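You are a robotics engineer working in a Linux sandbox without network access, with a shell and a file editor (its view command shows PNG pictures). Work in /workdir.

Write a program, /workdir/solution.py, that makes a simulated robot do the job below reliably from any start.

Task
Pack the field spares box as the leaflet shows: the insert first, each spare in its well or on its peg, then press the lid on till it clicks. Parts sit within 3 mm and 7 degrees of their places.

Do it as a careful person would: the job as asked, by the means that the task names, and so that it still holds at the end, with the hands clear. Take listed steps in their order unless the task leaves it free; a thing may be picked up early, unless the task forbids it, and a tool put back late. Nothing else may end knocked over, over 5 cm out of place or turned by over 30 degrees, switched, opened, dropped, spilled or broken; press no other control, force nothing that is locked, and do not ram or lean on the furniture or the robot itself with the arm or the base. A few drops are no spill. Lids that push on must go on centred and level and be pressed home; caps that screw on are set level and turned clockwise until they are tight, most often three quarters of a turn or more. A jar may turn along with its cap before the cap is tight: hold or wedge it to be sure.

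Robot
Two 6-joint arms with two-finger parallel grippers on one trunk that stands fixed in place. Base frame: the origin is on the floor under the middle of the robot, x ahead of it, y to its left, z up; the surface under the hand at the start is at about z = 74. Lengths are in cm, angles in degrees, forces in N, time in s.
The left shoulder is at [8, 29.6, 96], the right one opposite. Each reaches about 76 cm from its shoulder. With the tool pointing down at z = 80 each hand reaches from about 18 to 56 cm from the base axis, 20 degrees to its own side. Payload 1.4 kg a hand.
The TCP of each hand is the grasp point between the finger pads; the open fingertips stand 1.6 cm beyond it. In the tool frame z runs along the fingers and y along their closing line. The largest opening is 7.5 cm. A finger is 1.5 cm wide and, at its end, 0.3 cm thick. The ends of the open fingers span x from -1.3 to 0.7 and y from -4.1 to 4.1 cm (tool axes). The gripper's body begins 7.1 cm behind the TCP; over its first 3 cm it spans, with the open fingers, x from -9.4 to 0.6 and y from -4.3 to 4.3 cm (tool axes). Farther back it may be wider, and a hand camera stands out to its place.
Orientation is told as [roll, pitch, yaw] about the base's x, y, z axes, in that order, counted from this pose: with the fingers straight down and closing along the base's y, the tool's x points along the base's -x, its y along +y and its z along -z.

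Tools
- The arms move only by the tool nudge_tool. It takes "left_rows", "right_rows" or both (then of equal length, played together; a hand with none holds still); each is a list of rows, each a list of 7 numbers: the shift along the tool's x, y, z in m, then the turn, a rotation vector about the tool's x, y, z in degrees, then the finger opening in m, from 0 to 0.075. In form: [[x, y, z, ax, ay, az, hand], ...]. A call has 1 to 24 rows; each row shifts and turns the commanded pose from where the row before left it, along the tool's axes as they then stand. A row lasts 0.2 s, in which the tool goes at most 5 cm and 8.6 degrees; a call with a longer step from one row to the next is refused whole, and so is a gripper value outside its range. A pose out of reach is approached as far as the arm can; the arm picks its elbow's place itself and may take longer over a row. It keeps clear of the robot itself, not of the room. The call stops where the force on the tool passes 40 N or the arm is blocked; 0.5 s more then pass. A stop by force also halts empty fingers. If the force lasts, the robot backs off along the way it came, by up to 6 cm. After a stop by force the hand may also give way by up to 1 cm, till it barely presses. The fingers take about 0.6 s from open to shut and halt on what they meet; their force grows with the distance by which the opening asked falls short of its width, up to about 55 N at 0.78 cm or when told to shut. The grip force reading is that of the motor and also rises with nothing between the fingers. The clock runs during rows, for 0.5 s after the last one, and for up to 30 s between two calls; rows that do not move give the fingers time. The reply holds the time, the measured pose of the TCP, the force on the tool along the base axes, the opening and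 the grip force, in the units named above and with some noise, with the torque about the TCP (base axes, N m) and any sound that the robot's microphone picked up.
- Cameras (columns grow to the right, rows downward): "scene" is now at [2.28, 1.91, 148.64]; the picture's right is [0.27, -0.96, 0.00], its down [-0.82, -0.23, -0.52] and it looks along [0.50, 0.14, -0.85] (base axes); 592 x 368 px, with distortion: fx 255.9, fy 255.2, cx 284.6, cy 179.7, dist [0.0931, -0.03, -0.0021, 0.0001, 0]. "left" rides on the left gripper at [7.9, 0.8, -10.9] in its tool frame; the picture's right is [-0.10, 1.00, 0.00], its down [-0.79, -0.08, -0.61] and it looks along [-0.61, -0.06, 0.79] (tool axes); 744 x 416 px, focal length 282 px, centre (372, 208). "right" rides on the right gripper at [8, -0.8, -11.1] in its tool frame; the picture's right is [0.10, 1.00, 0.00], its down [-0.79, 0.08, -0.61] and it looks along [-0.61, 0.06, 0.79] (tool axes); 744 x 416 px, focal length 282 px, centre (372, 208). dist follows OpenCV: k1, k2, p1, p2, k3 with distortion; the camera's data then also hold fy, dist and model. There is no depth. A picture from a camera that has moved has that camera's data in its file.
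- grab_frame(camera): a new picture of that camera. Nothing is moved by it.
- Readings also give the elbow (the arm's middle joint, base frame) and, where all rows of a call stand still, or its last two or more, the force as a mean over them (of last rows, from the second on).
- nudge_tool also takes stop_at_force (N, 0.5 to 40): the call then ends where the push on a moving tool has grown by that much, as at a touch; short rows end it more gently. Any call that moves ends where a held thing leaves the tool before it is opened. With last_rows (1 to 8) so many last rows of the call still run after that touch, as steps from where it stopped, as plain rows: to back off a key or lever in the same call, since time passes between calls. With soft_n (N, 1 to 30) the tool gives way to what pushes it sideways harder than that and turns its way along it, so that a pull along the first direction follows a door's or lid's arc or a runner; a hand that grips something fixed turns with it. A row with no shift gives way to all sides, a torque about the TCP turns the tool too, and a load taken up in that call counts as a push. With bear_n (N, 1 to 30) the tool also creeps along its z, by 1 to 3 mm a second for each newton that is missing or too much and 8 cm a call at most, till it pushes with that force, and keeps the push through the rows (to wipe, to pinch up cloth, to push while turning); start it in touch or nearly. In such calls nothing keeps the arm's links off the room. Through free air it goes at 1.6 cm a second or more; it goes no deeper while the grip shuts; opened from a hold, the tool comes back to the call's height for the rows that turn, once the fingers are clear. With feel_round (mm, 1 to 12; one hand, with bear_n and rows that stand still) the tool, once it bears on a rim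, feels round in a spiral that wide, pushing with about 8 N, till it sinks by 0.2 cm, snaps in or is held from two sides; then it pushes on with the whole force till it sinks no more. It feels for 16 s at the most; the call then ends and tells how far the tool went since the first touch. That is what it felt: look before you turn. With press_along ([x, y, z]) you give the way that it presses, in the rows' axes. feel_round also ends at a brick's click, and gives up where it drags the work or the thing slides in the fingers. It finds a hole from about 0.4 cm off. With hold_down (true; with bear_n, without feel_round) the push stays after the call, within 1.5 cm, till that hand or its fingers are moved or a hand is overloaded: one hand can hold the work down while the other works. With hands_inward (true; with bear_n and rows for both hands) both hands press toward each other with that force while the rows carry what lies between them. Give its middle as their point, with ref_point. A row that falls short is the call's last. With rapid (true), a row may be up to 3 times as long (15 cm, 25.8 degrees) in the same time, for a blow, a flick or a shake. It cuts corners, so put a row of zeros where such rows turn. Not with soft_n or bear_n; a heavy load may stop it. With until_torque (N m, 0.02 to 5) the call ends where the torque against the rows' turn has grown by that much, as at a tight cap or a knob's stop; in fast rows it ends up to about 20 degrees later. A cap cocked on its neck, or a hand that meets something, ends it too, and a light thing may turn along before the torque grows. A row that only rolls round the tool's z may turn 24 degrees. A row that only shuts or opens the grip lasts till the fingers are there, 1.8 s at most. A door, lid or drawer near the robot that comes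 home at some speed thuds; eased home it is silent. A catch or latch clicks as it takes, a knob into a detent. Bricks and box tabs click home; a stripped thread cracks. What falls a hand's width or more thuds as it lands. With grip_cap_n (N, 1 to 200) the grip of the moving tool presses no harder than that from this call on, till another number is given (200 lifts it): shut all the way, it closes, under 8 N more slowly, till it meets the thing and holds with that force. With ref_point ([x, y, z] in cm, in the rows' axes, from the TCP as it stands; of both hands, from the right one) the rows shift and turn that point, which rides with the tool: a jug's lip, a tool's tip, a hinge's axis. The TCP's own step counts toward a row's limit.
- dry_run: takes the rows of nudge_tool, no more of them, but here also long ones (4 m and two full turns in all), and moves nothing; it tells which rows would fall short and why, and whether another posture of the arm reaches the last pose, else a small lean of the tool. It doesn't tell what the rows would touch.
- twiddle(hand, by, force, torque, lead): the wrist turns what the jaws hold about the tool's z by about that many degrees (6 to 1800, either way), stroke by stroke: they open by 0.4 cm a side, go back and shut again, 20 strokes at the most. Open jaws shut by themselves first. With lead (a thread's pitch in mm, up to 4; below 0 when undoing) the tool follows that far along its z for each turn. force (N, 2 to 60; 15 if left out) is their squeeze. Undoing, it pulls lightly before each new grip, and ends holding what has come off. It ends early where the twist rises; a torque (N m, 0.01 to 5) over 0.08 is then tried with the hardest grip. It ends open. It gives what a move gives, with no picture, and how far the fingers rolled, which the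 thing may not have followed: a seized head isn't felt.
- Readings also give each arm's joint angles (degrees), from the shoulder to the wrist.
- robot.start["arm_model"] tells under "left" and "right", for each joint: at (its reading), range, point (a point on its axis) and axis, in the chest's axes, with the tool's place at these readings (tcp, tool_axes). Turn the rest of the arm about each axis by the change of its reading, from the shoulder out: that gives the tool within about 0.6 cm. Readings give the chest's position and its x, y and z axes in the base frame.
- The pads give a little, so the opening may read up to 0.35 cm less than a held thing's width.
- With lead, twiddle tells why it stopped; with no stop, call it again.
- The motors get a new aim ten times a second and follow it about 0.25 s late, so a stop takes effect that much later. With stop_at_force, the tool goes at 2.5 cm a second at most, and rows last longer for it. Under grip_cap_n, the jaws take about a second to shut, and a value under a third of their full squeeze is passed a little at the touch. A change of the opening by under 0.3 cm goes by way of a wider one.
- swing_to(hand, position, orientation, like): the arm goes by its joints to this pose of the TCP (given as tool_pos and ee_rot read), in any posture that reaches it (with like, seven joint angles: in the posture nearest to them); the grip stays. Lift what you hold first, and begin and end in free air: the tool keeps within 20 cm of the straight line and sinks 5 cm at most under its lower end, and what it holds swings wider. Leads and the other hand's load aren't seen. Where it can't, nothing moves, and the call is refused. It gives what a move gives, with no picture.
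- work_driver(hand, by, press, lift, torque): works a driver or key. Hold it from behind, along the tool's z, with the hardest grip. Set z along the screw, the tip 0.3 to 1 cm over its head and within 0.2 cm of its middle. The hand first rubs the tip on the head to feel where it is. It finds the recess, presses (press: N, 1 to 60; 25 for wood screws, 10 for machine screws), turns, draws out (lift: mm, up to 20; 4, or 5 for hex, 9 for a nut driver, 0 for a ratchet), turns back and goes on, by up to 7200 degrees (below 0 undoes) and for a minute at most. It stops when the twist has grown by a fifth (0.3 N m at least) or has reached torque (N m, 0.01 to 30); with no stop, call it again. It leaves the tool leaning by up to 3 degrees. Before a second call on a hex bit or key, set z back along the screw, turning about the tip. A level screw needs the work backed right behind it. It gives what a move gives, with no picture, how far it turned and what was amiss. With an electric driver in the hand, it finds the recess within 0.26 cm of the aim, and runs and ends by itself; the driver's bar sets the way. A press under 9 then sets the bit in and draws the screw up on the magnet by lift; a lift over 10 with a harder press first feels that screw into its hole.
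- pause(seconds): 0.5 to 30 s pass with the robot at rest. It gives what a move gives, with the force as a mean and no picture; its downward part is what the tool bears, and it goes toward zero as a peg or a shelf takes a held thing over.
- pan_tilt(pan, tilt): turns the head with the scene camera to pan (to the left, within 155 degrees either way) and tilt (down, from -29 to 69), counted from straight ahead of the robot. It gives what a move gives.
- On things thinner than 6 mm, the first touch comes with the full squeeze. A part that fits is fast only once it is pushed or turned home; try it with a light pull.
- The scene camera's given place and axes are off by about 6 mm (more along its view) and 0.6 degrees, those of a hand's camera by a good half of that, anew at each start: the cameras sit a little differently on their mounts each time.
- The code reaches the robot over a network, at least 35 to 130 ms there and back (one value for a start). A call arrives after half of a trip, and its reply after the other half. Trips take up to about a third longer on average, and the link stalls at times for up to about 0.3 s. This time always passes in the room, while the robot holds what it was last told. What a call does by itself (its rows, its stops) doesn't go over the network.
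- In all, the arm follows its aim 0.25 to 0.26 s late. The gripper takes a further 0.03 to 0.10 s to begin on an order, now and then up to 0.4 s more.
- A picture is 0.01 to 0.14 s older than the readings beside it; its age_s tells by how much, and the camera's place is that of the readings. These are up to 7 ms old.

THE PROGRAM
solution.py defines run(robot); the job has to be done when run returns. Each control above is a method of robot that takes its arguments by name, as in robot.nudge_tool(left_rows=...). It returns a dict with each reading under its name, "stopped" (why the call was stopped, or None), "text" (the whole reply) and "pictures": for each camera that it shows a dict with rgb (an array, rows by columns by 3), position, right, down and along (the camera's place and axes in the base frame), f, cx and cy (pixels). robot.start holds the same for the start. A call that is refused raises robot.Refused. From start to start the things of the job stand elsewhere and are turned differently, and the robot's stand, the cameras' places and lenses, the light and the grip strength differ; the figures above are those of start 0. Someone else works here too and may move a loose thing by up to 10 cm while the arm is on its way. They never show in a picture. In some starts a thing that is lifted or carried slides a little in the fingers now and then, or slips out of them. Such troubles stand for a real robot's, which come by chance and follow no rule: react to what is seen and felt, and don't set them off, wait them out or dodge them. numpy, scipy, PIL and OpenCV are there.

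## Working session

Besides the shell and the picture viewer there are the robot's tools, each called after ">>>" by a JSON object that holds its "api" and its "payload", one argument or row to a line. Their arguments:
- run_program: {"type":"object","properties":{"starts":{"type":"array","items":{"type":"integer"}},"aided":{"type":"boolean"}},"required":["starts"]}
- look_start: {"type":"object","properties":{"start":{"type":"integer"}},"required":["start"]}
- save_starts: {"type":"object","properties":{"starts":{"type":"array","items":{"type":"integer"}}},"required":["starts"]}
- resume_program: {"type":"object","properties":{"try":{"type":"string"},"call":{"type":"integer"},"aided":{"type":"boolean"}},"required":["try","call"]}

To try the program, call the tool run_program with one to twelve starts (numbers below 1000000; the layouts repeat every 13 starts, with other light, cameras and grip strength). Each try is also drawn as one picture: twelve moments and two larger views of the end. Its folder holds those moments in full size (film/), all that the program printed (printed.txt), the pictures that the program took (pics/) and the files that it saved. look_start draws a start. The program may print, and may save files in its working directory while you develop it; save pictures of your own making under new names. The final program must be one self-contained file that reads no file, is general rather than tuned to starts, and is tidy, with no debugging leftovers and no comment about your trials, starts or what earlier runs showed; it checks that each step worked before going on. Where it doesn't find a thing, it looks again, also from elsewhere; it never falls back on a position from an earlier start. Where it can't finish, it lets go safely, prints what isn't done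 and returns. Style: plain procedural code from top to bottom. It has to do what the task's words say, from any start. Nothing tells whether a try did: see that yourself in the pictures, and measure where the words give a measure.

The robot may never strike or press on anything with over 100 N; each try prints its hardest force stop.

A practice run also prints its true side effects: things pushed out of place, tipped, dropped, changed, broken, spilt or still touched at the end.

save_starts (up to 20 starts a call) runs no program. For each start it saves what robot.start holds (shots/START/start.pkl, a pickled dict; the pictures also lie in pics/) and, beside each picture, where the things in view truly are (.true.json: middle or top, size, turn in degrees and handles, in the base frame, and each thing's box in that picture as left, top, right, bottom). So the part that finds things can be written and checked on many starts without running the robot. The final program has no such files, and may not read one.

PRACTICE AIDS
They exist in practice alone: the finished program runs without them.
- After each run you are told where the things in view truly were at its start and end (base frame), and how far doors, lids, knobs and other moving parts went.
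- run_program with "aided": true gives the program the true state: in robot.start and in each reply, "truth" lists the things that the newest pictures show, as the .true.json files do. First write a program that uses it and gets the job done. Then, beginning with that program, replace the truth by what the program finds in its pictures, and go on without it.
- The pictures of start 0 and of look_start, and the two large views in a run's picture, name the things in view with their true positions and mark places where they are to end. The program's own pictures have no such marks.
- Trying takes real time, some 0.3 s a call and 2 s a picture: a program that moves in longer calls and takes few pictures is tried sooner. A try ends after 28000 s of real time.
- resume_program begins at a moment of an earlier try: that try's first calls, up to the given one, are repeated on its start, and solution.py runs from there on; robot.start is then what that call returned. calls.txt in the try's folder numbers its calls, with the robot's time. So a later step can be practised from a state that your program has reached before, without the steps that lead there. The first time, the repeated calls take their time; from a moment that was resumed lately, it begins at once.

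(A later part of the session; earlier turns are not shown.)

>>> {"api": "run_program", "payload": {
  "starts": [0,2,3,4,6,7,8,9,10,11,12,14],
  "aided": true
}}

```text
start 0: the program ran to its end; ended at 43 s after 34 calls; force stops 0; side effects: none; picture: runs/010_start0/film.png
truly, at the start (base frame, cm): field spares box middle [53.0, 17.5, 76.9], turned 85.0 degrees; moulded insert middle [50.7, 45.7, 76.4], turned -88.0 degrees; starter cord reel middle [67.6, 21.1, 75.5], turned 146.0 degrees; fuel filter middle [38.3, 19.8, 75.8], turned -47.0 degrees; fuel filter middle [51.6, -12.8, 76.2], turned -25.0 degrees; mixing oil shot middle [57.6, -5.8, 76.4], turned -89.0 degrees; gear grease pot middle [69.7, -3.6, 75.6], turned -95.0 degrees; fuel primer middle [42.4, -17.7, 75.5], turned 64.0 degrees; rim sprocket middle [40.5, -9.6, 74.6], turned 123.0 degrees; long cover nut middle [39.8, 10.8, 74.8], turned 114.0 degrees; long cover nut middle [42.6, -22.0, 74.8], turned -168.0 degrees; spares box lid middle [64.5, 46.0, 75.7], turned -88.0 degrees; lid tray middle [57.6, 45.9, 74.6], turned -88.0 degrees; picking tray middle [54.5, -7.5, 74.6], turned -90.0 degrees
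truly, at the end (base frame, cm): field spares box middle [53.0, 17.5, 76.9], turned 85.0 degrees; moulded insert middle [50.7, 45.7, 76.4], turned -88.0 degrees; starter cord reel middle [67.6, 21.1, 75.5], turned 146.0 degrees; fuel filter middle [38.3, 19.8, 75.8], turned -47.0 degrees; fuel filter middle [51.6, -12.8, 76.2], turned -25.0 degrees; mixing oil shot middle [57.6, -5.8, 76.4], turned -89.0 degrees; gear grease pot middle [69.7, -3.6, 75.6], turned -95.0 degrees; fuel primer middle [42.4, -17.7, 75.5], turned 64.0 degrees; rim sprocket middle [40.5, -9.6, 74.6], turned 123.0 degrees; long cover nut middle [39.8, 10.8, 74.8], turned 114.0 degrees; long cover nut middle [42.6, -22.0, 74.8], turned -168.0 degrees; spares box lid middle [64.5, 46.0, 75.7], turned -88.0 degrees; lid tray middle [57.6, 45.9, 74.6], turned -88.0 degrees; orange t-shirt middle [53.1, 67.4, 77.6], its own corners (two of the hem, then the upper outer ends) [[45.3, 72.0, 74.6], [62.2, 72.7, 74.7], [58.3, 68.7, 74.6], [50.5, 66.8, 74.5]], the middle of its top edge [61.9, 64.0, 75.7], 18% lying open; t-shirt basket middle [53.0, 76.2, 77.0], turned -180.0 degrees
[-0.75  0.08  0.58 -0.13  1.7  -0.5 ] 40.4
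[-0.98 -0.32 -0.16 -0.66  1.46 -0.9 ]
[ 0.18 -0.03 -0.11 -0.56  1.4   1.02] 41.9
[ 0.12 -0.02 -0.11 -0.46  1.44  0.63] 42.7

start 2: the program ran to its end; ended at 45 s after 34 calls; force stops 0; side effects: none; picture: runs/010_start2/film.png
truly, at the start (base frame, cm): field spares box middle [52.3, 19.5, 76.9], turned -94.0 degrees; moulded insert middle [49.4, 44.8, 76.4], turned -86.0 degrees; fuel filter middle [38.3, 17.8, 75.8], turned -135.0 degrees; fuel filter middle [42.2, 18.8, 75.8], turned -38.0 degrees; mixing oil shot middle [43.7, -22.5, 76.0], turned -19.0 degrees; gear grease pot middle [39.0, -10.1, 75.6], turned -13.0 degrees; fuel primer middle [41.7, 24.8, 75.5], turned -148.0 degrees; rim sprocket middle [68.7, 9.6, 74.6], turned -173.0 degrees; long cover nut middle [55.3, -20.1, 74.8], turned 83.0 degrees; long cover nut middle [69.8, -11.8, 74.8], turned -168.0 degrees; spares box lid middle [63.3, 45.7, 75.7], turned -86.0 degrees; picking tray middle [54.5, -7.5, 74.6], turned -90.0 degrees
truly, at the end (base frame, cm): field spares box middle [52.3, 19.5, 76.9], turned -94.0 degrees; moulded insert middle [49.4, 44.8, 76.4], turned -86.0 degrees; starter cord reel middle [64.8, 23.1, 75.5], turned 13.0 degrees; fuel filter middle [38.3, 17.8, 75.8], turned -135.0 degrees; fuel filter middle [42.2, 18.8, 75.8], turned -38.0 degrees; mixing oil shot middle [43.7, -22.5, 76.0], turned -19.0 degrees; gear grease pot middle [39.0, -10.1, 75.6], turned -13.0 degrees; fuel primer middle [41.7, 24.8, 75.5], turned -148.0 degrees; rim sprocket middle [68.7, 9.6, 74.6], turned -173.0 degrees; long cover nut middle [55.3, -20.1, 74.8], turned 83.0 degrees; long cover nut middle [69.8, -11.8, 74.8], turned -168.0 degrees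; spares box lid middle [63.3, 45.7, 75.7], turned -86.0 degrees; lid tray middle [56.4, 45.3, 74.6], turned -86.0 degrees; orange t-shirt middle [53.1, 67.4, 77.6], its own corners (two of the hem, then the upper outer ends) [[45.3, 72.0, 74.6], [62.2, 72.7, 74.7], [58.3, 68.7, 74.6], [50.5, 66.8, 74.5]], the middle of its top edge [62.0, 63.9, 75.7], 18% lying open; t-shirt basket middle [53.0, 76.2, 77.0], turned 180.0 degrees
[-0.8   0.23  0.5   0.27  1.77 -0.54] 42.5
[-1.21 -0.31 -0.29 -0.52  1.85 -1.05]
[ 0.07  0.26 -0.05  0.2   1.2   0.82] 44.1
[-0.04  0.23 -0.08  0.29  1.24  0.33] 44.9

start 3: the program ran to its end; ended at 43 s after 34 calls; force stops 0; side effects: none; picture: runs/010_start3/film.png
truly, at the start (base frame, cm): field spares box middle [44.5, 17.0, 76.9], turned 37.0 degrees; moulded insert middle [49.9, 44.7, 76.4], turned -93.0 degrees; starter cord reel middle [34.8, -12.0, 75.5], turned -99.0 degrees; fuel filter middle [55.2, -21.8, 75.8], turned 55.0 degrees; fuel filter middle [57.1, -13.0, 76.2], turned 79.0 degrees; mixing oil shot middle [46.3, -10.4, 76.4], turned -52.0 degrees; gear grease pot middle [68.0, 11.9, 75.6], turned -155.0 degrees; fuel primer middle [67.1, -23.7, 75.5], turned 60.0 degrees; rim sprocket middle [38.9, -1.7, 74.6], turned 167.0 degrees; long cover nut middle [49.3, -22.8, 74.8], turned -55.0 degrees; long cover nut middle [47.7, -28.8, 74.8], turned -59.0 degrees; spares box lid middle [63.8, 44.0, 75.7], turned -93.0 degrees; picking tray middle [54.5, -7.5, 74.6], turned -90.0 degrees
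truly, at the end (base frame, cm): field spares box middle [44.5, 17.0, 76.9], turned 37.0 degrees; moulded insert middle [49.9, 44.7, 76.4], turned -93.0 degrees; starter cord reel middle [34.8, -12.0, 75.5], turned -99.0 degrees; fuel filter middle [55.2, -21.8, 75.8], turned 55.0 degrees; fuel filter middle [57.1, -13.0, 76.2], turned 79.0 degrees; mixing oil shot middle [46.3, -10.4, 76.4], turned -52.0 degrees; gear grease pot middle [68.0, 11.9, 75.6], turned -155.0 degrees; fuel primer middle [67.1, -23.7, 75.5], turned 60.0 degrees; rim sprocket middle [38.9, -1.7, 74.6], turned 167.0 degrees; long cover nut middle [49.3, -22.8, 74.8], turned -55.0 degrees; long cover nut middle [47.7, -28.8, 74.8], turned -59.0 degrees; spares box lid middle [63.8, 44.0, 75.7], turned -93.0 degrees; lid tray middle [56.9, 44.3, 74.6], turned -93.0 degrees; orange t-shirt middle [53.1, 67.4, 77.6], its own corners (two of the hem, then the upper outer ends) [[45.3, 72.0, 74.6], [62.2, 72.7, 74.7], [58.3, 68.7, 74.6], [50.5, 66.8, 74.5]], the middle of its top edge [61.9, 64.0, 75.7], 18% lying open; t-shirt basket middle [53.0, 76.2, 77.0], turned -180.0 degrees
[-0.71 -0.03  0.39 -0.34  1.93 -0.72] 40.8
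[-0.92 -0.43 -0.26 -0.71  1.55 -0.9 ]
[ 0.17  0.04 -0.11 -0.29  1.3   1.05] 42.4
[ 0.14  0.09 -0.09 -0.15  1.25  0.57] 43.2

start 4: the program ran to its end; ended at 44 s after 34 calls; force stops 0; side effects: none; picture: runs/010_start4/film.png
truly, at the start (base frame, cm): field spares box middle [41.2, 28.8, 76.9], turned -161.0 degrees; moulded insert middle [50.7, 55.2, 76.4], turned -91.0 degrees; starter cord reel middle [66.1, 30.6, 75.5], turned 57.0 degrees; fuel filter middle [46.3, 14.8, 75.8], turned -87.0 degrees; fuel filter middle [69.6, -10.5, 75.8], turned 174.0 degrees; mixing oil shot middle [39.0, 11.2, 76.0], turned -148.0 degrees; gear grease pot middle [60.3, 18.4, 75.6], turned 160.0 degrees; fuel primer middle [71.0, 2.1, 75.5], turned 83.0 degrees; rim sprocket middle [54.0, -12.8, 74.6], turned -5.0 degrees; long cover nut middle [33.9, 4.0, 74.8], turned 94.0 degrees; long cover nut middle [40.0, 2.0, 74.8], turned 40.0 degrees; spares box lid middle [64.6, 55.0, 75.7], turned -91.0 degrees
truly, at the end (base frame, cm): field spares box middle [41.2, 28.8, 76.9], turned -161.0 degrees; moulded insert middle [50.7, 55.2, 76.4], turned -91.0 degrees; starter cord reel middle [66.1, 30.6, 75.5], turned 57.0 degrees; fuel filter middle [46.3, 14.8, 75.8], turned -87.0 degrees; fuel filter middle [69.6, -10.5, 75.8], turned 174.0 degrees; mixing oil shot middle [39.0, 11.2, 76.0], turned -148.0 degrees; gear grease pot middle [60.3, 18.4, 75.6], turned 160.0 degrees; fuel primer middle [71.0, 2.1, 75.5], turned 83.0 degrees; rim sprocket middle [54.0, -12.8, 74.6], turned -5.0 degrees; long cover nut middle [33.9, 4.0, 74.8], turned 94.0 degrees; long cover nut middle [40.0, 2.0, 74.8], turned 40.0 degrees; spares box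 lid middle [64.6, 55.0, 75.7], turned -91.0 degrees; lid tray middle [57.7, 55.1, 74.6], turned -91.0 degrees; orange t-shirt middle [53.1, 77.4, 77.6], its own corners (two of the hem, then the upper outer ends) [[45.3, 82.0, 74.6], [62.2, 82.7, 74.7], [58.3, 78.7, 74.6], [50.5, 76.8, 74.5]], the middle of its top edge [61.9, 74.0, 75.7], 18% lying open
[-0.83  0.14  0.42  0.15  2.05 -0.64] 41.4
[-1.15 -0.34 -0.18 -0.39  1.8  -0.94]
[ 0.1   0.07 -0.09 -0.07  1.52  1.1 ] 43.1
[ 0.08  0.09 -0.07  0.07  1.47  0.71] 43.9

start 6: the program ran to its end; ended at 45 s after 34 calls; force stops 0; side effects: none; picture: runs/010_start6/film.png
truly, at the start (base frame, cm): field spares box middle [58.3, 22.2, 76.9], turned 1.0 degrees; moulded insert middle [50.0, 51.9, 76.4], turned -91.0 degrees; starter cord reel middle [45.5, -20.5, 75.5], turned -110.0 degrees; fuel filter middle [59.7, 32.5, 75.8], turned -84.0 degrees; fuel filter middle [41.7, 23.3, 75.8], turned 16.0 degrees; mixing oil shot middle [38.4, 19.0, 76.0], turned -96.0 degrees; gear grease pot middle [35.2, -7.6, 75.6], turned 92.0 degrees; fuel primer middle [50.4, 11.0, 75.5], turned 97.0 degrees; rim sprocket middle [39.1, 0.9, 74.6], turned -163.0 degrees; long cover nut middle [44.9, 18.6, 74.8], turned -33.0 degrees; long cover nut middle [42.3, 11.9, 74.8], turned 81.0 degrees; spares box lid middle [63.9, 51.6, 75.7], turned -91.0 degrees; picking tray middle [54.5, -2.5, 74.6], turned -90.0 degrees; lid tray middle [57.0, 51.8, 74.6], turned -91.0 degrees
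truly, at the end (base frame, cm): field spares box middle [58.3, 22.2, 76.9], turned 1.0 degrees; moulded insert middle [50.0, 51.9, 76.4], turned -91.0 degrees; starter cord reel middle [45.5, -20.5, 75.5], turned -110.0 degrees; fuel filter middle [59.7, 32.5, 75.8], turned -84.0 degrees; fuel filter middle [41.7, 23.3, 75.8], turned 16.0 degrees; mixing oil shot middle [38.4, 19.0, 76.0], turned -96.0 degrees; gear grease pot middle [35.2, -7.6, 75.6], turned 92.0 degrees; fuel primer middle [50.4, 11.0, 75.5], turned 97.0 degrees; rim sprocket middle [39.1, 0.9, 74.6], turned -163.0 degrees; long cover nut middle [44.9, 18.6, 74.8], turned -33.0 degrees; long cover nut middle [42.3, 11.9, 74.8], turned 81.0 degrees; spares box lid middle [63.9, 51.6, 75.7], turned -91.0 degrees; lid tray middle [57.0, 51.8, 74.6], turned -91.0 degrees; orange t-shirt middle [53.1, 72.4, 77.6], its own corners (two of the hem, then the upper outer ends) [[45.3, 77.0, 74.6], [62.2, 77.7, 74.7], [58.3, 73.7, 74.6], [50.5, 71.8, 74.5]], the middle of its top edge [62.0, 68.9, 75.7], 18% lying open
[-0.75  0.11  0.38 -0.3   1.84 -0.52] 43.0
[-1.04 -0.3  -0.07 -0.32  1.17 -0.87]
[ 0.18  0.18 -0.15 -0.25  1.21  1.05] 44.6
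[ 0.    0.08 -0.21 -0.33  1.39  0.65] 45.4

start 7: the program ran to its end; ended at 45 s after 34 calls; force stops 0; side effects: none; picture: runs/010_start7/film.png
truly, at the start (base frame, cm): field spares box middle [54.8, 23.3, 76.9], turned 163.0 degrees; moulded insert middle [50.1, 46.4, 76.4], turned -90.0 degrees; starter cord reel middle [50.7, -0.1, 75.9], turned 113.0 degrees; fuel filter middle [70.5, 6.1, 75.8], turned -133.0 degrees; fuel filter middle [26.3, -16.5, 75.8], turned -172.0 degrees; mixing oil shot middle [60.8, -15.0, 76.4], turned -102.0 degrees; gear grease pot middle [43.4, -26.4, 75.6], turned 169.0 degrees; fuel primer middle [67.7, -3.2, 75.5], turned 134.0 degrees; rim sprocket middle [36.0, -11.7, 74.6], turned 21.0 degrees; long cover nut middle [43.8, 7.1, 74.8], turned -108.0 degrees; long cover nut middle [39.3, 13.6, 74.8], turned 110.0 degrees; spares box lid middle [64.0, 46.4, 75.7], turned -90.0 degrees; picking tray middle [54.5, -7.5, 74.6], turned -90.0 degrees; lid tray middle [57.1, 46.4, 74.6], turned -90.0 degrees
truly, at the end (base frame, cm): field spares box middle [54.8, 23.3, 76.9], turned 163.0 degrees; moulded insert middle [50.1, 46.4, 76.4], turned -90.0 degrees; starter cord reel middle [50.7, -0.1, 75.9], turned 113.0 degrees; fuel filter middle [70.5, 6.1, 75.8], turned -133.0 degrees; fuel filter middle [26.3, -16.5, 75.8], turned -172.0 degrees; mixing oil shot middle [60.8, -15.0, 76.4], turned -102.0 degrees; gear grease pot middle [43.4, -26.4, 75.6], turned 169.0 degrees; fuel primer middle [67.7, -3.2, 75.5], turned 134.0 degrees; rim sprocket middle [36.0, -11.7, 74.6], turned 21.0 degrees; long cover nut middle [43.8, 7.1, 74.8], turned -108.0 degrees; long cover nut middle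 [39.3, 13.6, 74.8], turned 110.0 degrees; spares box lid middle [64.0, 46.4, 75.7], turned -90.0 degrees; lid tray middle [57.1, 46.4, 74.6], turned -90.0 degrees; orange t-shirt middle [53.1, 67.4, 77.6], its own corners (two of the hem, then the upper outer ends) [[45.3, 72.0, 74.6], [62.2, 72.7, 74.7], [58.3, 68.7, 74.6], [50.5, 66.8, 74.5]], the middle of its top edge [62.0, 63.9, 75.7], 18% lying open; t-shirt basket middle [53.0, 76.2, 77.0], turned 180.0 degrees
[-0.78  0.16  0.43  0.14  1.82 -0.56] 42.6
[-0.8  -0.13 -0.02 -0.1   1.16 -0.83]
[ 0.17  0.   -0.22 -0.2   1.57  0.88] 44.2
[ 0.04  0.14 -0.22 -0.06  1.52  0.5 ] 45.0

start 8: the program ran to its end; ended at 43 s after 34 calls; force stops 0; side effects: none; picture: runs/010_start8/film.png
truly, at the start (base frame, cm): field spares box middle [53.0, 9.2, 76.9], turned -88.0 degrees; moulded insert middle [49.5, 35.0, 76.4], turned -88.0 degrees; starter cord reel middle [67.8, -33.1, 75.5], turned -19.0 degrees; fuel filter middle [64.7, 17.8, 75.8], turned 59.0 degrees; fuel filter middle [35.5, -25.0, 75.8], turned -133.0 degrees; mixing oil shot middle [46.6, -20.6, 76.4], turned 56.0 degrees; gear grease pot middle [66.9, 0.9, 75.6], turned -45.0 degrees; fuel primer middle [37.8, 6.6, 75.5], turned -70.0 degrees; rim sprocket middle [38.7, -15.8, 74.6], turned 56.0 degrees; long cover nut middle [40.1, -7.2, 74.8], turned 75.0 degrees; long cover nut middle [41.6, -3.3, 74.8], turned 15.0 degrees; spares box lid middle [63.4, 35.4, 75.7], turned -88.0 degrees; lid tray middle [56.5, 35.2, 74.6], turned -88.0 degrees; picking tray middle [54.5, -17.5, 74.6], turned -90.0 degrees
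truly, at the end (base frame, cm): field spares box middle [53.0, 9.2, 76.9], turned -88.0 degrees; moulded insert middle [49.5, 35.0, 76.4], turned -88.0 degrees; starter cord reel middle [67.8, -33.1, 75.5], turned -19.0 degrees; fuel filter middle [64.7, 17.8, 75.8], turned 59.0 degrees; fuel filter middle [35.5, -25.0, 75.8], turned -133.0 degrees; mixing oil shot middle [46.6, -20.6, 76.4], turned 56.0 degrees; gear grease pot middle [66.9, 0.9, 75.6], turned -45.0 degrees; fuel primer middle [37.8, 6.6, 75.5], turned -70.0 degrees; rim sprocket middle [38.7, -15.8, 74.6], turned 56.0 degrees; long cover nut middle [40.1, -7.2, 74.8], turned 75.0 degrees; long cover nut middle [41.6, -3.3, 74.8], turned 15.0 degrees; spares box lid middle [63.4, 35.4, 75.7], turned -88.0 degrees; orange t-shirt middle [53.1, 57.4, 77.6], its own corners (two of the hem, then the upper outer ends) [[45.3, 62.0, 74.6], [62.2, 62.7, 74.7], [58.3, 58.7, 74.6], [50.5, 56.8, 74.5]], the middle of its top edge [61.9, 54.0, 75.7], 18% lying open; red hand towel middle [23.3, 80.7, 76.2], its own corners [[29.4, 93.9, 74.7], [19.2, 94.0, 74.7], [18.3, 67.8, 74.7], [29.3, 67.9, 74.7]], 36% lying open; t-shirt basket middle [53.0, 66.2, 77.0], turned -180.0 degrees; cloth basket middle [28.5, 80.8, 76.0], turned -180.0 degrees
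[-0.78  0.14  0.51  0.44  1.41 -0.34] 40.8
[-0.76 -0.2   0.12  0.07  0.8  -0.83]
[ 0.15  0.04 -0.09 -0.07  1.3   0.78] 42.4
[ 0.11  0.09 -0.05  0.07  1.25  0.3 ] 43.2

start 9: the program ran to its end; ended at 43 s after 34 calls; force stops 0; side effects: none; picture: runs/010_start9/film.png
truly, at the start (base frame, cm): field spares box middle [50.0, 14.4, 76.9], turned 4.0 degrees; moulded insert middle [50.1, 42.9, 76.4], turned -94.0 degrees; starter cord reel middle [54.7, 0.3, 75.9], turned 130.0 degrees; fuel filter middle [51.9, 25.5, 75.8], turned 87.0 degrees; fuel filter middle [69.8, -21.7, 75.8], turned -59.0 degrees; mixing oil shot middle [69.6, -2.8, 76.0], turned -20.0 degrees; gear grease pot middle [49.0, -8.5, 76.0], turned 32.0 degrees; fuel primer middle [46.3, -23.4, 75.1], turned -139.0 degrees; rim sprocket middle [24.4, -13.2, 74.6], turned -35.0 degrees; long cover nut middle [37.6, 4.1, 74.8], turned -93.0 degrees; long cover nut middle [71.6, -8.0, 74.8], turned 110.0 degrees; spares box lid middle [64.0, 42.1, 75.7], turned -94.0 degrees; lid tray middle [57.1, 42.5, 74.6], turned -94.0 degrees; picking tray middle [54.5, -7.5, 74.6], turned -90.0 degrees
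truly, at the end (base frame, cm): field spares box middle [50.0, 14.4, 76.9], turned 4.0 degrees; moulded insert middle [50.1, 42.9, 76.4], turned -94.0 degrees; starter cord reel middle [54.7, 0.3, 75.9], turned 130.0 degrees; fuel filter middle [51.9, 25.5, 75.8], turned 87.0 degrees; fuel filter middle [69.8, -21.7, 75.8], turned -59.0 degrees; mixing oil shot middle [69.6, -2.8, 76.0], turned -20.0 degrees; gear grease pot middle [49.0, -8.5, 76.0], turned 32.0 degrees; fuel primer middle [46.3, -23.4, 75.1], turned -139.0 degrees; rim sprocket middle [24.4, -13.2, 74.6], turned -35.0 degrees; long cover nut middle [37.6, 4.1, 74.8], turned -93.0 degrees; long cover nut middle [71.6, -8.0, 74.8], turned 110.0 degrees; spares box lid middle [64.0, 42.1, 75.7], turned -94.0 degrees; lid tray middle [57.1, 42.5, 74.6], turned -94.0 degrees; orange t-shirt middle [53.1, 67.4, 77.6], its own corners (two of the hem, then the upper outer ends) [[45.3, 72.0, 74.6], [62.2, 72.7, 74.7], [58.3, 68.7, 74.6], [50.5, 66.8, 74.5]], the middle of its top edge [61.9, 64.0, 75.7], 18% lying open; t-shirt basket middle [53.0, 76.2, 77.0], turned -180.0 degrees
[-0.73  0.03  0.47 -0.09  1.61 -0.7 ] 40.4
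[-1.05 -0.36 -0.28 -0.62  1.36 -0.8 ]
[ 0.21  0.18 -0.03 -0.12  0.94  1.05] 42.0
[ 0.12  0.16 -0.11 -0.16  1.03  0.65] 42.7

start 10: the program ran to its end; ended at 46 s after 34 calls; force stops 0; side effects: none; picture: runs/010_start10/film.png
truly, at the start (base frame, cm): field spares box middle [38.2, 10.2, 76.9], turned 176.0 degrees; moulded insert middle [50.7, 35.8, 76.4], turned -90.0 degrees; starter cord reel middle [51.2, -3.5, 75.5], turned -175.0 degrees; fuel filter middle [40.6, -7.3, 75.8], turned -149.0 degrees; fuel filter middle [64.2, 9.1, 75.8], turned -131.0 degrees; mixing oil shot middle [52.1, -34.7, 76.0], turned 62.0 degrees; gear grease pot middle [55.0, -18.7, 76.0], turned -157.0 degrees; fuel primer middle [42.1, -32.4, 75.5], turned -125.0 degrees; rim sprocket middle [61.9, 4.0, 74.6], turned -12.0 degrees; long cover nut middle [56.0, 18.3, 74.8], turned 165.0 degrees; long cover nut middle [57.6, 9.6, 74.8], turned 170.0 degrees; spares box lid middle [64.6, 36.0, 75.7], turned -90.0 degrees; picking tray middle [54.5, -17.5, 74.6], turned -90.0 degrees; lid tray middle [57.7, 35.9, 74.6], turned -90.0 degrees
truly, at the end (base frame, cm): field spares box middle [38.2, 10.2, 76.9], turned 176.0 degrees; moulded insert middle [50.7, 35.8, 76.4], turned -90.0 degrees; starter cord reel middle [51.2, -3.5, 75.5], turned -175.0 degrees; fuel filter middle [40.6, -7.3, 75.8], turned -149.0 degrees; fuel filter middle [64.2, 9.1, 75.8], turned -131.0 degrees; mixing oil shot middle [52.1, -34.7, 76.0], turned 62.0 degrees; gear grease pot middle [55.0, -18.7, 76.0], turned -157.0 degrees; fuel primer middle [42.1, -32.4, 75.5], turned -125.0 degrees; rim sprocket middle [61.9, 4.0, 74.6], turned -12.0 degrees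; long cover nut middle [56.0, 18.3, 74.8], turned 165.0 degrees; long cover nut middle [57.6, 9.6, 74.8], turned 170.0 degrees; spares box lid middle [64.6, 36.0, 75.7], turned -90.0 degrees; orange t-shirt middle [53.1, 57.4, 77.6], its own corners (two of the hem, then the upper outer ends) [[45.3, 62.0, 74.6], [62.2, 62.7, 74.7], [58.3, 58.7, 74.6], [50.5, 56.8, 74.5]], the middle of its top edge [61.9, 54.0, 75.7], 18% lying open; red hand towel middle [23.3, 80.7, 76.2], its own corners [[29.4, 93.9, 74.7], [19.2, 94.0, 74.7], [18.3, 67.8, 74.7], [29.3, 67.9, 74.7]], 36% lying open; cloth basket middle [28.5, 80.8, 76.0], turned -180.0 degrees; t-shirt basket middle [53.0, 66.2, 77.0], turned -180.0 degrees
[-0.71  0.15  0.66  0.54  1.67 -0.7 ] 43.7
[-0.97 -0.35 -0.21 -0.21  1.66 -1.02]
[ 0.29  0.13 -0.07  0.19  1.2   1.02] 45.3
[ 0.22  0.2  -0.05  0.29  1.24  0.43] 46.1

start 11: the program ran to its end; ended at 45 s after 34 calls; force stops 0; side effects: none; picture: runs/010_start11/film.png
truly, at the start (base frame, cm): field spares box middle [40.7, 14.1, 76.9], turned 102.0 degrees; moulded insert middle [50.2, 39.7, 76.4], turned -86.0 degrees; starter cord reel middle [48.5, -28.0, 75.5], turned -76.0 degrees; fuel filter middle [69.6, 2.8, 75.8], turned -65.0 degrees; fuel filter middle [58.1, 16.8, 75.8], turned 54.0 degrees; mixing oil shot middle [59.3, 6.5, 76.0], turned -39.0 degrees; gear grease pot middle [52.9, -13.1, 76.0], turned 104.0 degrees; fuel primer middle [71.5, -14.1, 75.5], turned -51.0 degrees; rim sprocket middle [51.7, -7.4, 75.0], turned -70.0 degrees; long cover nut middle [38.8, -21.2, 74.8], turned -25.0 degrees; long cover nut middle [39.6, -14.4, 74.8], turned -164.0 degrees; spares box lid middle [64.1, 40.7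, 75.7], turned -86.0 degrees; picking tray middle [54.5, -12.5, 74.6], turned -90.0 degrees; lid tray middle [57.2, 40.2, 74.6], turned -86.0 degrees
truly, at the end (base frame, cm): field spares box middle [40.7, 14.1, 76.9], turned 102.0 degrees; moulded insert middle [50.2, 39.7, 76.4], turned -86.0 degrees; starter cord reel middle [48.5, -28.0, 75.5], turned -76.0 degrees; fuel filter middle [69.6, 2.8, 75.8], turned -65.0 degrees; fuel filter middle [58.1, 16.8, 75.8], turned 54.0 degrees; mixing oil shot middle [59.3, 6.5, 76.0], turned -39.0 degrees; gear grease pot middle [52.9, -13.1, 76.0], turned 104.0 degrees; fuel primer middle [71.5, -14.1, 75.5], turned -51.0 degrees; rim sprocket middle [51.7, -7.4, 75.0], turned -70.0 degrees; long cover nut middle [38.8, -21.2, 74.8], turned -25.0 degrees; long cover nut middle [39.6, -14.4, 74.8], turned -164.0 degrees; spares box lid middle [64.1, 40.7, 75.7], turned -86.0 degrees; orange t-shirt middle [53.1, 62.4, 77.6], its own corners (two of the hem, then the upper outer ends) [[45.3, 67.0, 74.6], [62.2, 67.7, 74.7], [58.3, 63.7, 74.6], [50.5, 61.8, 74.5]], the middle of its top edge [61.9, 59.0, 75.7], 18% lying open; lid tray middle [57.2, 40.2, 74.6], turned -86.0 degrees; t-shirt basket middle [53.0, 71.2, 77.0], turned -180.0 degrees; red hand towel middle [23.3, 85.7, 76.2], its own corners [[29.4, 98.9, 74.7], [19.2, 99.0, 74.7], [18.3, 72.8, 74.7], [29.3, 72.9, 74.7]], 36% lying open
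[-0.81  0.    0.43 -0.03  1.97 -0.77] 43.0
[-1.02 -0.42 -0.26 -0.56  1.72 -1.17]
[ 0.1   0.13 -0.14 -0.2   1.57  0.98] 44.6
[-0.01  0.08 -0.18 -0.19  1.57  0.48] 45.4

start 12: the program ran to its end; ended at 42 s after 34 calls; force stops 0; side effects: none; picture: runs/010_start12/film.png
truly, at the start (base frame, cm): field spares box middle [54.4, 26.1, 76.9], turned -89.0 degrees; moulded insert middle [50.4, 51.1, 76.4], turned -90.0 degrees; starter cord reel middle [67.2, 12.9, 75.5], turned 113.0 degrees; fuel filter middle [42.6, 27.5, 75.8], turned -111.0 degrees; fuel filter middle [42.5, 33.9, 75.8], turned -152.0 degrees; mixing oil shot middle [51.0, -1.6, 76.4], turned 178.0 degrees; gear grease pot middle [58.6, 5.7, 76.0], turned -126.0 degrees; fuel primer middle [45.2, 4.6, 75.9], turned 176.0 degrees; rim sprocket middle [70.8, -4.1, 74.6], turned 147.0 degrees; long cover nut middle [41.8, 1.0, 74.8], turned -82.0 degrees; long cover nut middle [36.7, 16.5, 74.8], turned 177.0 degrees; spares box lid middle [64.3, 51.1, 75.7], turned -90.0 degrees; picking tray middle [54.5, -2.5, 74.6], turned -90.0 degrees
truly, at the end (base frame, cm): field spares box middle [54.4, 26.1, 76.9], turned -89.0 degrees; moulded insert middle [50.4, 51.1, 76.4], turned -90.0 degrees; starter cord reel middle [67.2, 12.9, 75.5], turned 113.0 degrees; fuel filter middle [42.6, 27.5, 75.8], turned -111.0 degrees; fuel filter middle [42.5, 33.9, 75.8], turned -152.0 degrees; mixing oil shot middle [51.0, -1.6, 76.4], turned 178.0 degrees; gear grease pot middle [58.6, 5.7, 76.0], turned -126.0 degrees; fuel primer middle [45.2, 4.6, 75.9], turned 176.0 degrees; rim sprocket middle [70.8, -4.1, 74.6], turned 147.0 degrees; long cover nut middle [41.8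, 1.0, 74.8], turned -82.0 degrees; long cover nut middle [36.7, 16.5, 74.8], turned 177.0 degrees; spares box lid middle [64.3, 51.1, 75.7], turned -90.0 degrees; lid tray middle [57.4, 51.1, 74.6], turned -90.0 degrees; orange t-shirt middle [53.1, 72.4, 77.6], its own corners (two of the hem, then the upper outer ends) [[45.3, 77.0, 74.6], [62.2, 77.7, 74.7], [58.3, 73.7, 74.6], [50.5, 71.8, 74.5]], the middle of its top edge [62.0, 68.9, 75.7], 18% lying open
[-0.81  0.09  0.77  0.54  1.67 -0.7 ] 39.6
[-1.46 -0.68 -0.44 -0.77  2.18 -1.17]
[-0.18  0.09 -0.05  0.37  1.28  1.05] 41.1
[-0.2   0.11 -0.05  0.38  1.28  0.55] 41.9

start 14: the program ran to its end; ended at 42 s after 34 calls; force stops 0; side effects: none; picture: runs/010_start14/film.png
truly, at the start (base frame, cm): field spares box middle [54.1, 15.2, 76.9], turned 177.0 degrees; moulded insert middle [51.0, 44.5, 76.4], turned -90.0 degrees; starter cord reel middle [45.6, 26.3, 75.5], turned 80.0 degrees; fuel filter middle [38.9, 26.3, 75.8], turned 1.0 degrees; fuel filter middle [41.9, -15.3, 75.8], turned -98.0 degrees; mixing oil shot middle [53.3, -23.3, 76.0], turned -173.0 degrees; gear grease pot middle [62.9, -10.3, 76.0], turned 8.0 degrees; fuel primer middle [54.1, -9.2, 75.9], turned -64.0 degrees; rim sprocket middle [40.6, 1.8, 74.6], turned 12.0 degrees; long cover nut middle [33.6, -5.4, 74.8], turned 55.0 degrees; long cover nut middle [70.6, 2.7, 74.8], turned -105.0 degrees; spares box lid middle [64.9, 44.5, 75.7], turned -90.0 degrees; lid tray middle [58.0, 44.5, 74.6], turned -90.0 degrees; picking tray middle [54.5, -7.5, 74.6], turned -90.0 degrees
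truly, at the end (base frame, cm): field spares box middle [54.1, 15.2, 76.9], turned 177.0 degrees; moulded insert middle [51.0, 44.5, 76.4], turned -90.0 degrees; starter cord reel middle [45.6, 26.3, 75.5], turned 80.0 degrees; fuel filter middle [38.9, 26.3, 75.8], turned 1.0 degrees; fuel filter middle [41.9, -15.3, 75.8], turned -98.0 degrees; mixing oil shot middle [53.3, -23.3, 76.0], turned -173.0 degrees; gear grease pot middle [62.9, -10.3, 76.0], turned 8.0 degrees; fuel primer middle [54.1, -9.2, 75.9], turned -64.0 degrees; rim sprocket middle [40.6, 1.8, 74.6], turned 12.0 degrees; long cover nut middle [33.6, -5.4, 74.8], turned 55.0 degrees; long cover nut middle [70.6, 2.7, 74.8], turned -105.0 degrees; spares box lid middle [64.9, 44.5, 75.7], turned -90.0 degrees; orange t-shirt middle [53.1, 67.4, 77.6], its own corners (two of the hem, then the upper outer ends) [[45.3, 72.0, 74.6], [62.2, 72.7, 74.7], [58.3, 68.7, 74.6], [50.5, 66.8, 74.5]], the middle of its top edge [62.0, 63.9, 75.7], 18% lying open; lid tray middle [58.0, 44.5, 74.6], turned -90.0 degrees; t-shirt basket middle [53.0, 76.2, 77.0], turned 180.0 degrees
[-0.72 -0.01  0.55  0.05  1.56 -0.69] 39.3
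[-0.98 -0.56 -0.21 -0.66  1.46 -1.  ]
[ 0.12  0.05 -0.19 -0.38  1.26  1.03] 40.8
[ 0.09  0.1  -0.15 -0.29  1.3   0.55] 41.6
```

```bash
cd /workdir; ls; ls tools src runs | head -80; cat tools/exlib.py
```

```text
ex1.py
ex2.py
ex3.py
ex4.py
ex5.py
ex6.py
ex7.py
pics
runs
shots
solution.py
src
start0
tools
view
runs:
002_start1
003_start1
004_start1
005_start1
005_start5
006_start1
006_start5
007_start5
008_start1
009_start1
010_start0
010_start10
010_start11
010_start12
010_start14
010_start2
010_start3
010_start4
010_start6
010_start7
010_start8
010_start9

src:

tools:
an5.py
ba_ins.py
edge.py
errfit.py
errfit2.py
exlib.py
kin.py
kin0.py
rect.py
sheet.py
import numpy as np, pickle, time, cv2, os
from scipy.spatial.transform import Rotation as Rot
np.set_printoptions(precision=2,suppress=True,linewidth=170)
R0=np.diag([-1.,1,-1])
def Rx(a): return Rot.from_euler('x',a,degrees=True).as_matrix()
def Ry(a): return Rot.from_euler('y',a,degrees=True).as_matrix()
def Rz(a): return Rot.from_euler('z',a,degrees=True).as_matrix()
def ori(yaw,t,roll=0): return Rz(yaw)@Ry(-t)@R0@Rz(roll)
def pose(r,h): return np.array(r[h+'_tool_pos']),Rot.from_euler('xyz',r[h+'_ee_rot'],degrees=True).as_matrix()@R0
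def eul(R): return Rot.from_matrix(R@R0).as_euler('xyz',degrees=True).tolist()
LOG=[]
def keep(tag,r):
    LOG.append((tag,r)); return r
def dump():
    pickle.dump(LOG,open('log.pkl','wb'))
def rows_to(p,R,p2,R2,g,step=3.0,ang=7.0):
    rv=Rot.from_matrix(R.T@R2).as_rotvec()
    n=int(max(1,np.ceil(np.linalg.norm(p2-p)/step),np.ceil(np.degrees(np.linalg.norm(rv))/ang)))
    rows=[];Rc=R
    for i in range(n):
        d=Rc.T@(p2-p)/n/100
        rows.append([*d,*np.degrees(rv/n),g]); Rc=Rc@Rot.from_rotvec(rv/n).as_matrix()
    return [[float(x) for x in r] for r in rows]
def ik(hand,p,R):
    s=1 if hand=='left' else -1
    W=p-16.63*R[:,2]-4.4*R[:,0]-np.array([6,30*s,96])
    az=np.degrees(np.arctan2(W[1],W[0]))
    M=Rz(-az)@R@R0
    th,a5,a6=Rot.from_matrix(M).as_euler('YXZ',degrees=True)
    r=np.hypot(W[0],W[1])-2+7.4*np.sin(np.radians(th)); z=W[2]+7.4*np.cos(np.radians(th))
    d=np.hypot(r,z); L1,L2=26.4,np.hypot(24.5,6)
    c=(d*d-L1*L1-L2*L2)/(2*L1*L2)
    if abs(c)>1: return None,L1+L2-d
    e=np.degrees(np.arccos(c))
    q1=np.degrees(np.arctan2(r,z)-np.arctan2(L2*np.sin(np.radians(e)),L1+L2*np.cos(np.radians(e))))
    q3=e+np.degrees(np.arctan2(6,24.5)); q4=180+th-q1-q3
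    return np.array([-s*az,q1,0,q3,q4,90+s*a5,s*a6]),L1+L2-d
LIM=np.array([[-148,173],[-88,118],[-9,9],[2,175],[-88,88],[2,178],[-118,118]])
def ok(hand,p,R,m=4,slack=0.5):
    q,sl=ik(hand,np.array(p,float),R)
    if q is None or sl<slack: return False
    return bool(np.all(q>=LIM[:,0]+m) and np.all(q<=LIM[:,1]-m))
class Ex:
    def __init__(s,robot):
        s.robot=robot; s.r=keep('start',robot.start); s.cmd={h:pose(s.r,h) for h in ('left','right')}; s.g={'left':0.075,'right':0.075}
    def go(s,h,p,R,g=None,step=3.0,ang=7.0,still=0,**kw):
        p=np.array(p,float)
        if g is not None: s.g[h]=g
        if not ok(h,p,R): print('NOT REACHABLE',h,p,ik(h,p,R)); return False
        rows=rows_to(*s.cmd[h],p,R,s.g[h],step,ang)+[[0,0,0,0,0,0,s.g[h]]]*still
        for i in range(0,len(rows),24):
            s.r=s.robot.nudge_tool(**{h+'_rows':rows[i:i+24]},**kw)
            if 'out of reach' in s.r['text'] or s.r['stopped']: print('!!',s.r['stopped'],[l for l in s.r['text'].split('\n') if 'reach' in l])
        s.cmd[h]=(p,R); return True
    def err(s,h):
        a,b=pose(s.r,h); p,R=s.cmd[h]
        return np.r_[a-p,np.degrees(Rot.from_matrix(b@R.T).as_rotvec())]
    def qerr(s,h): return np.delete(np.array(s.r[h+'_joint angles'])-ik(h,*s.cmd[h])[0],2)
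    def snap(s,cam,tag):
        g=s.robot.grab_frame(camera=cam); d=dict(s.r); d.update(g); d['cmd']=dict(s.cmd); keep(tag,d); return d
def fk(hand,q):
    s=1 if hand=='left' else -1
    q=np.array(q,float)
    A=Rz(-s*q[0]); th=q[1]+q[3]+q[4]-180
    W=np.array([2,0,0])+Ry(q[1])@[0,0,26.4]+Ry(q[1]+q[3]-90)@[24.5,0,6]+Ry(th)@[0,0,-7.4]
    R=A@Ry(th)@Rx(s*(q[5]-90))@Rz(s*q[6])@R0
    return np.array([6,30*s,96])+A@W+16.63*R[:,2]+4.4*R[:,0],R
```

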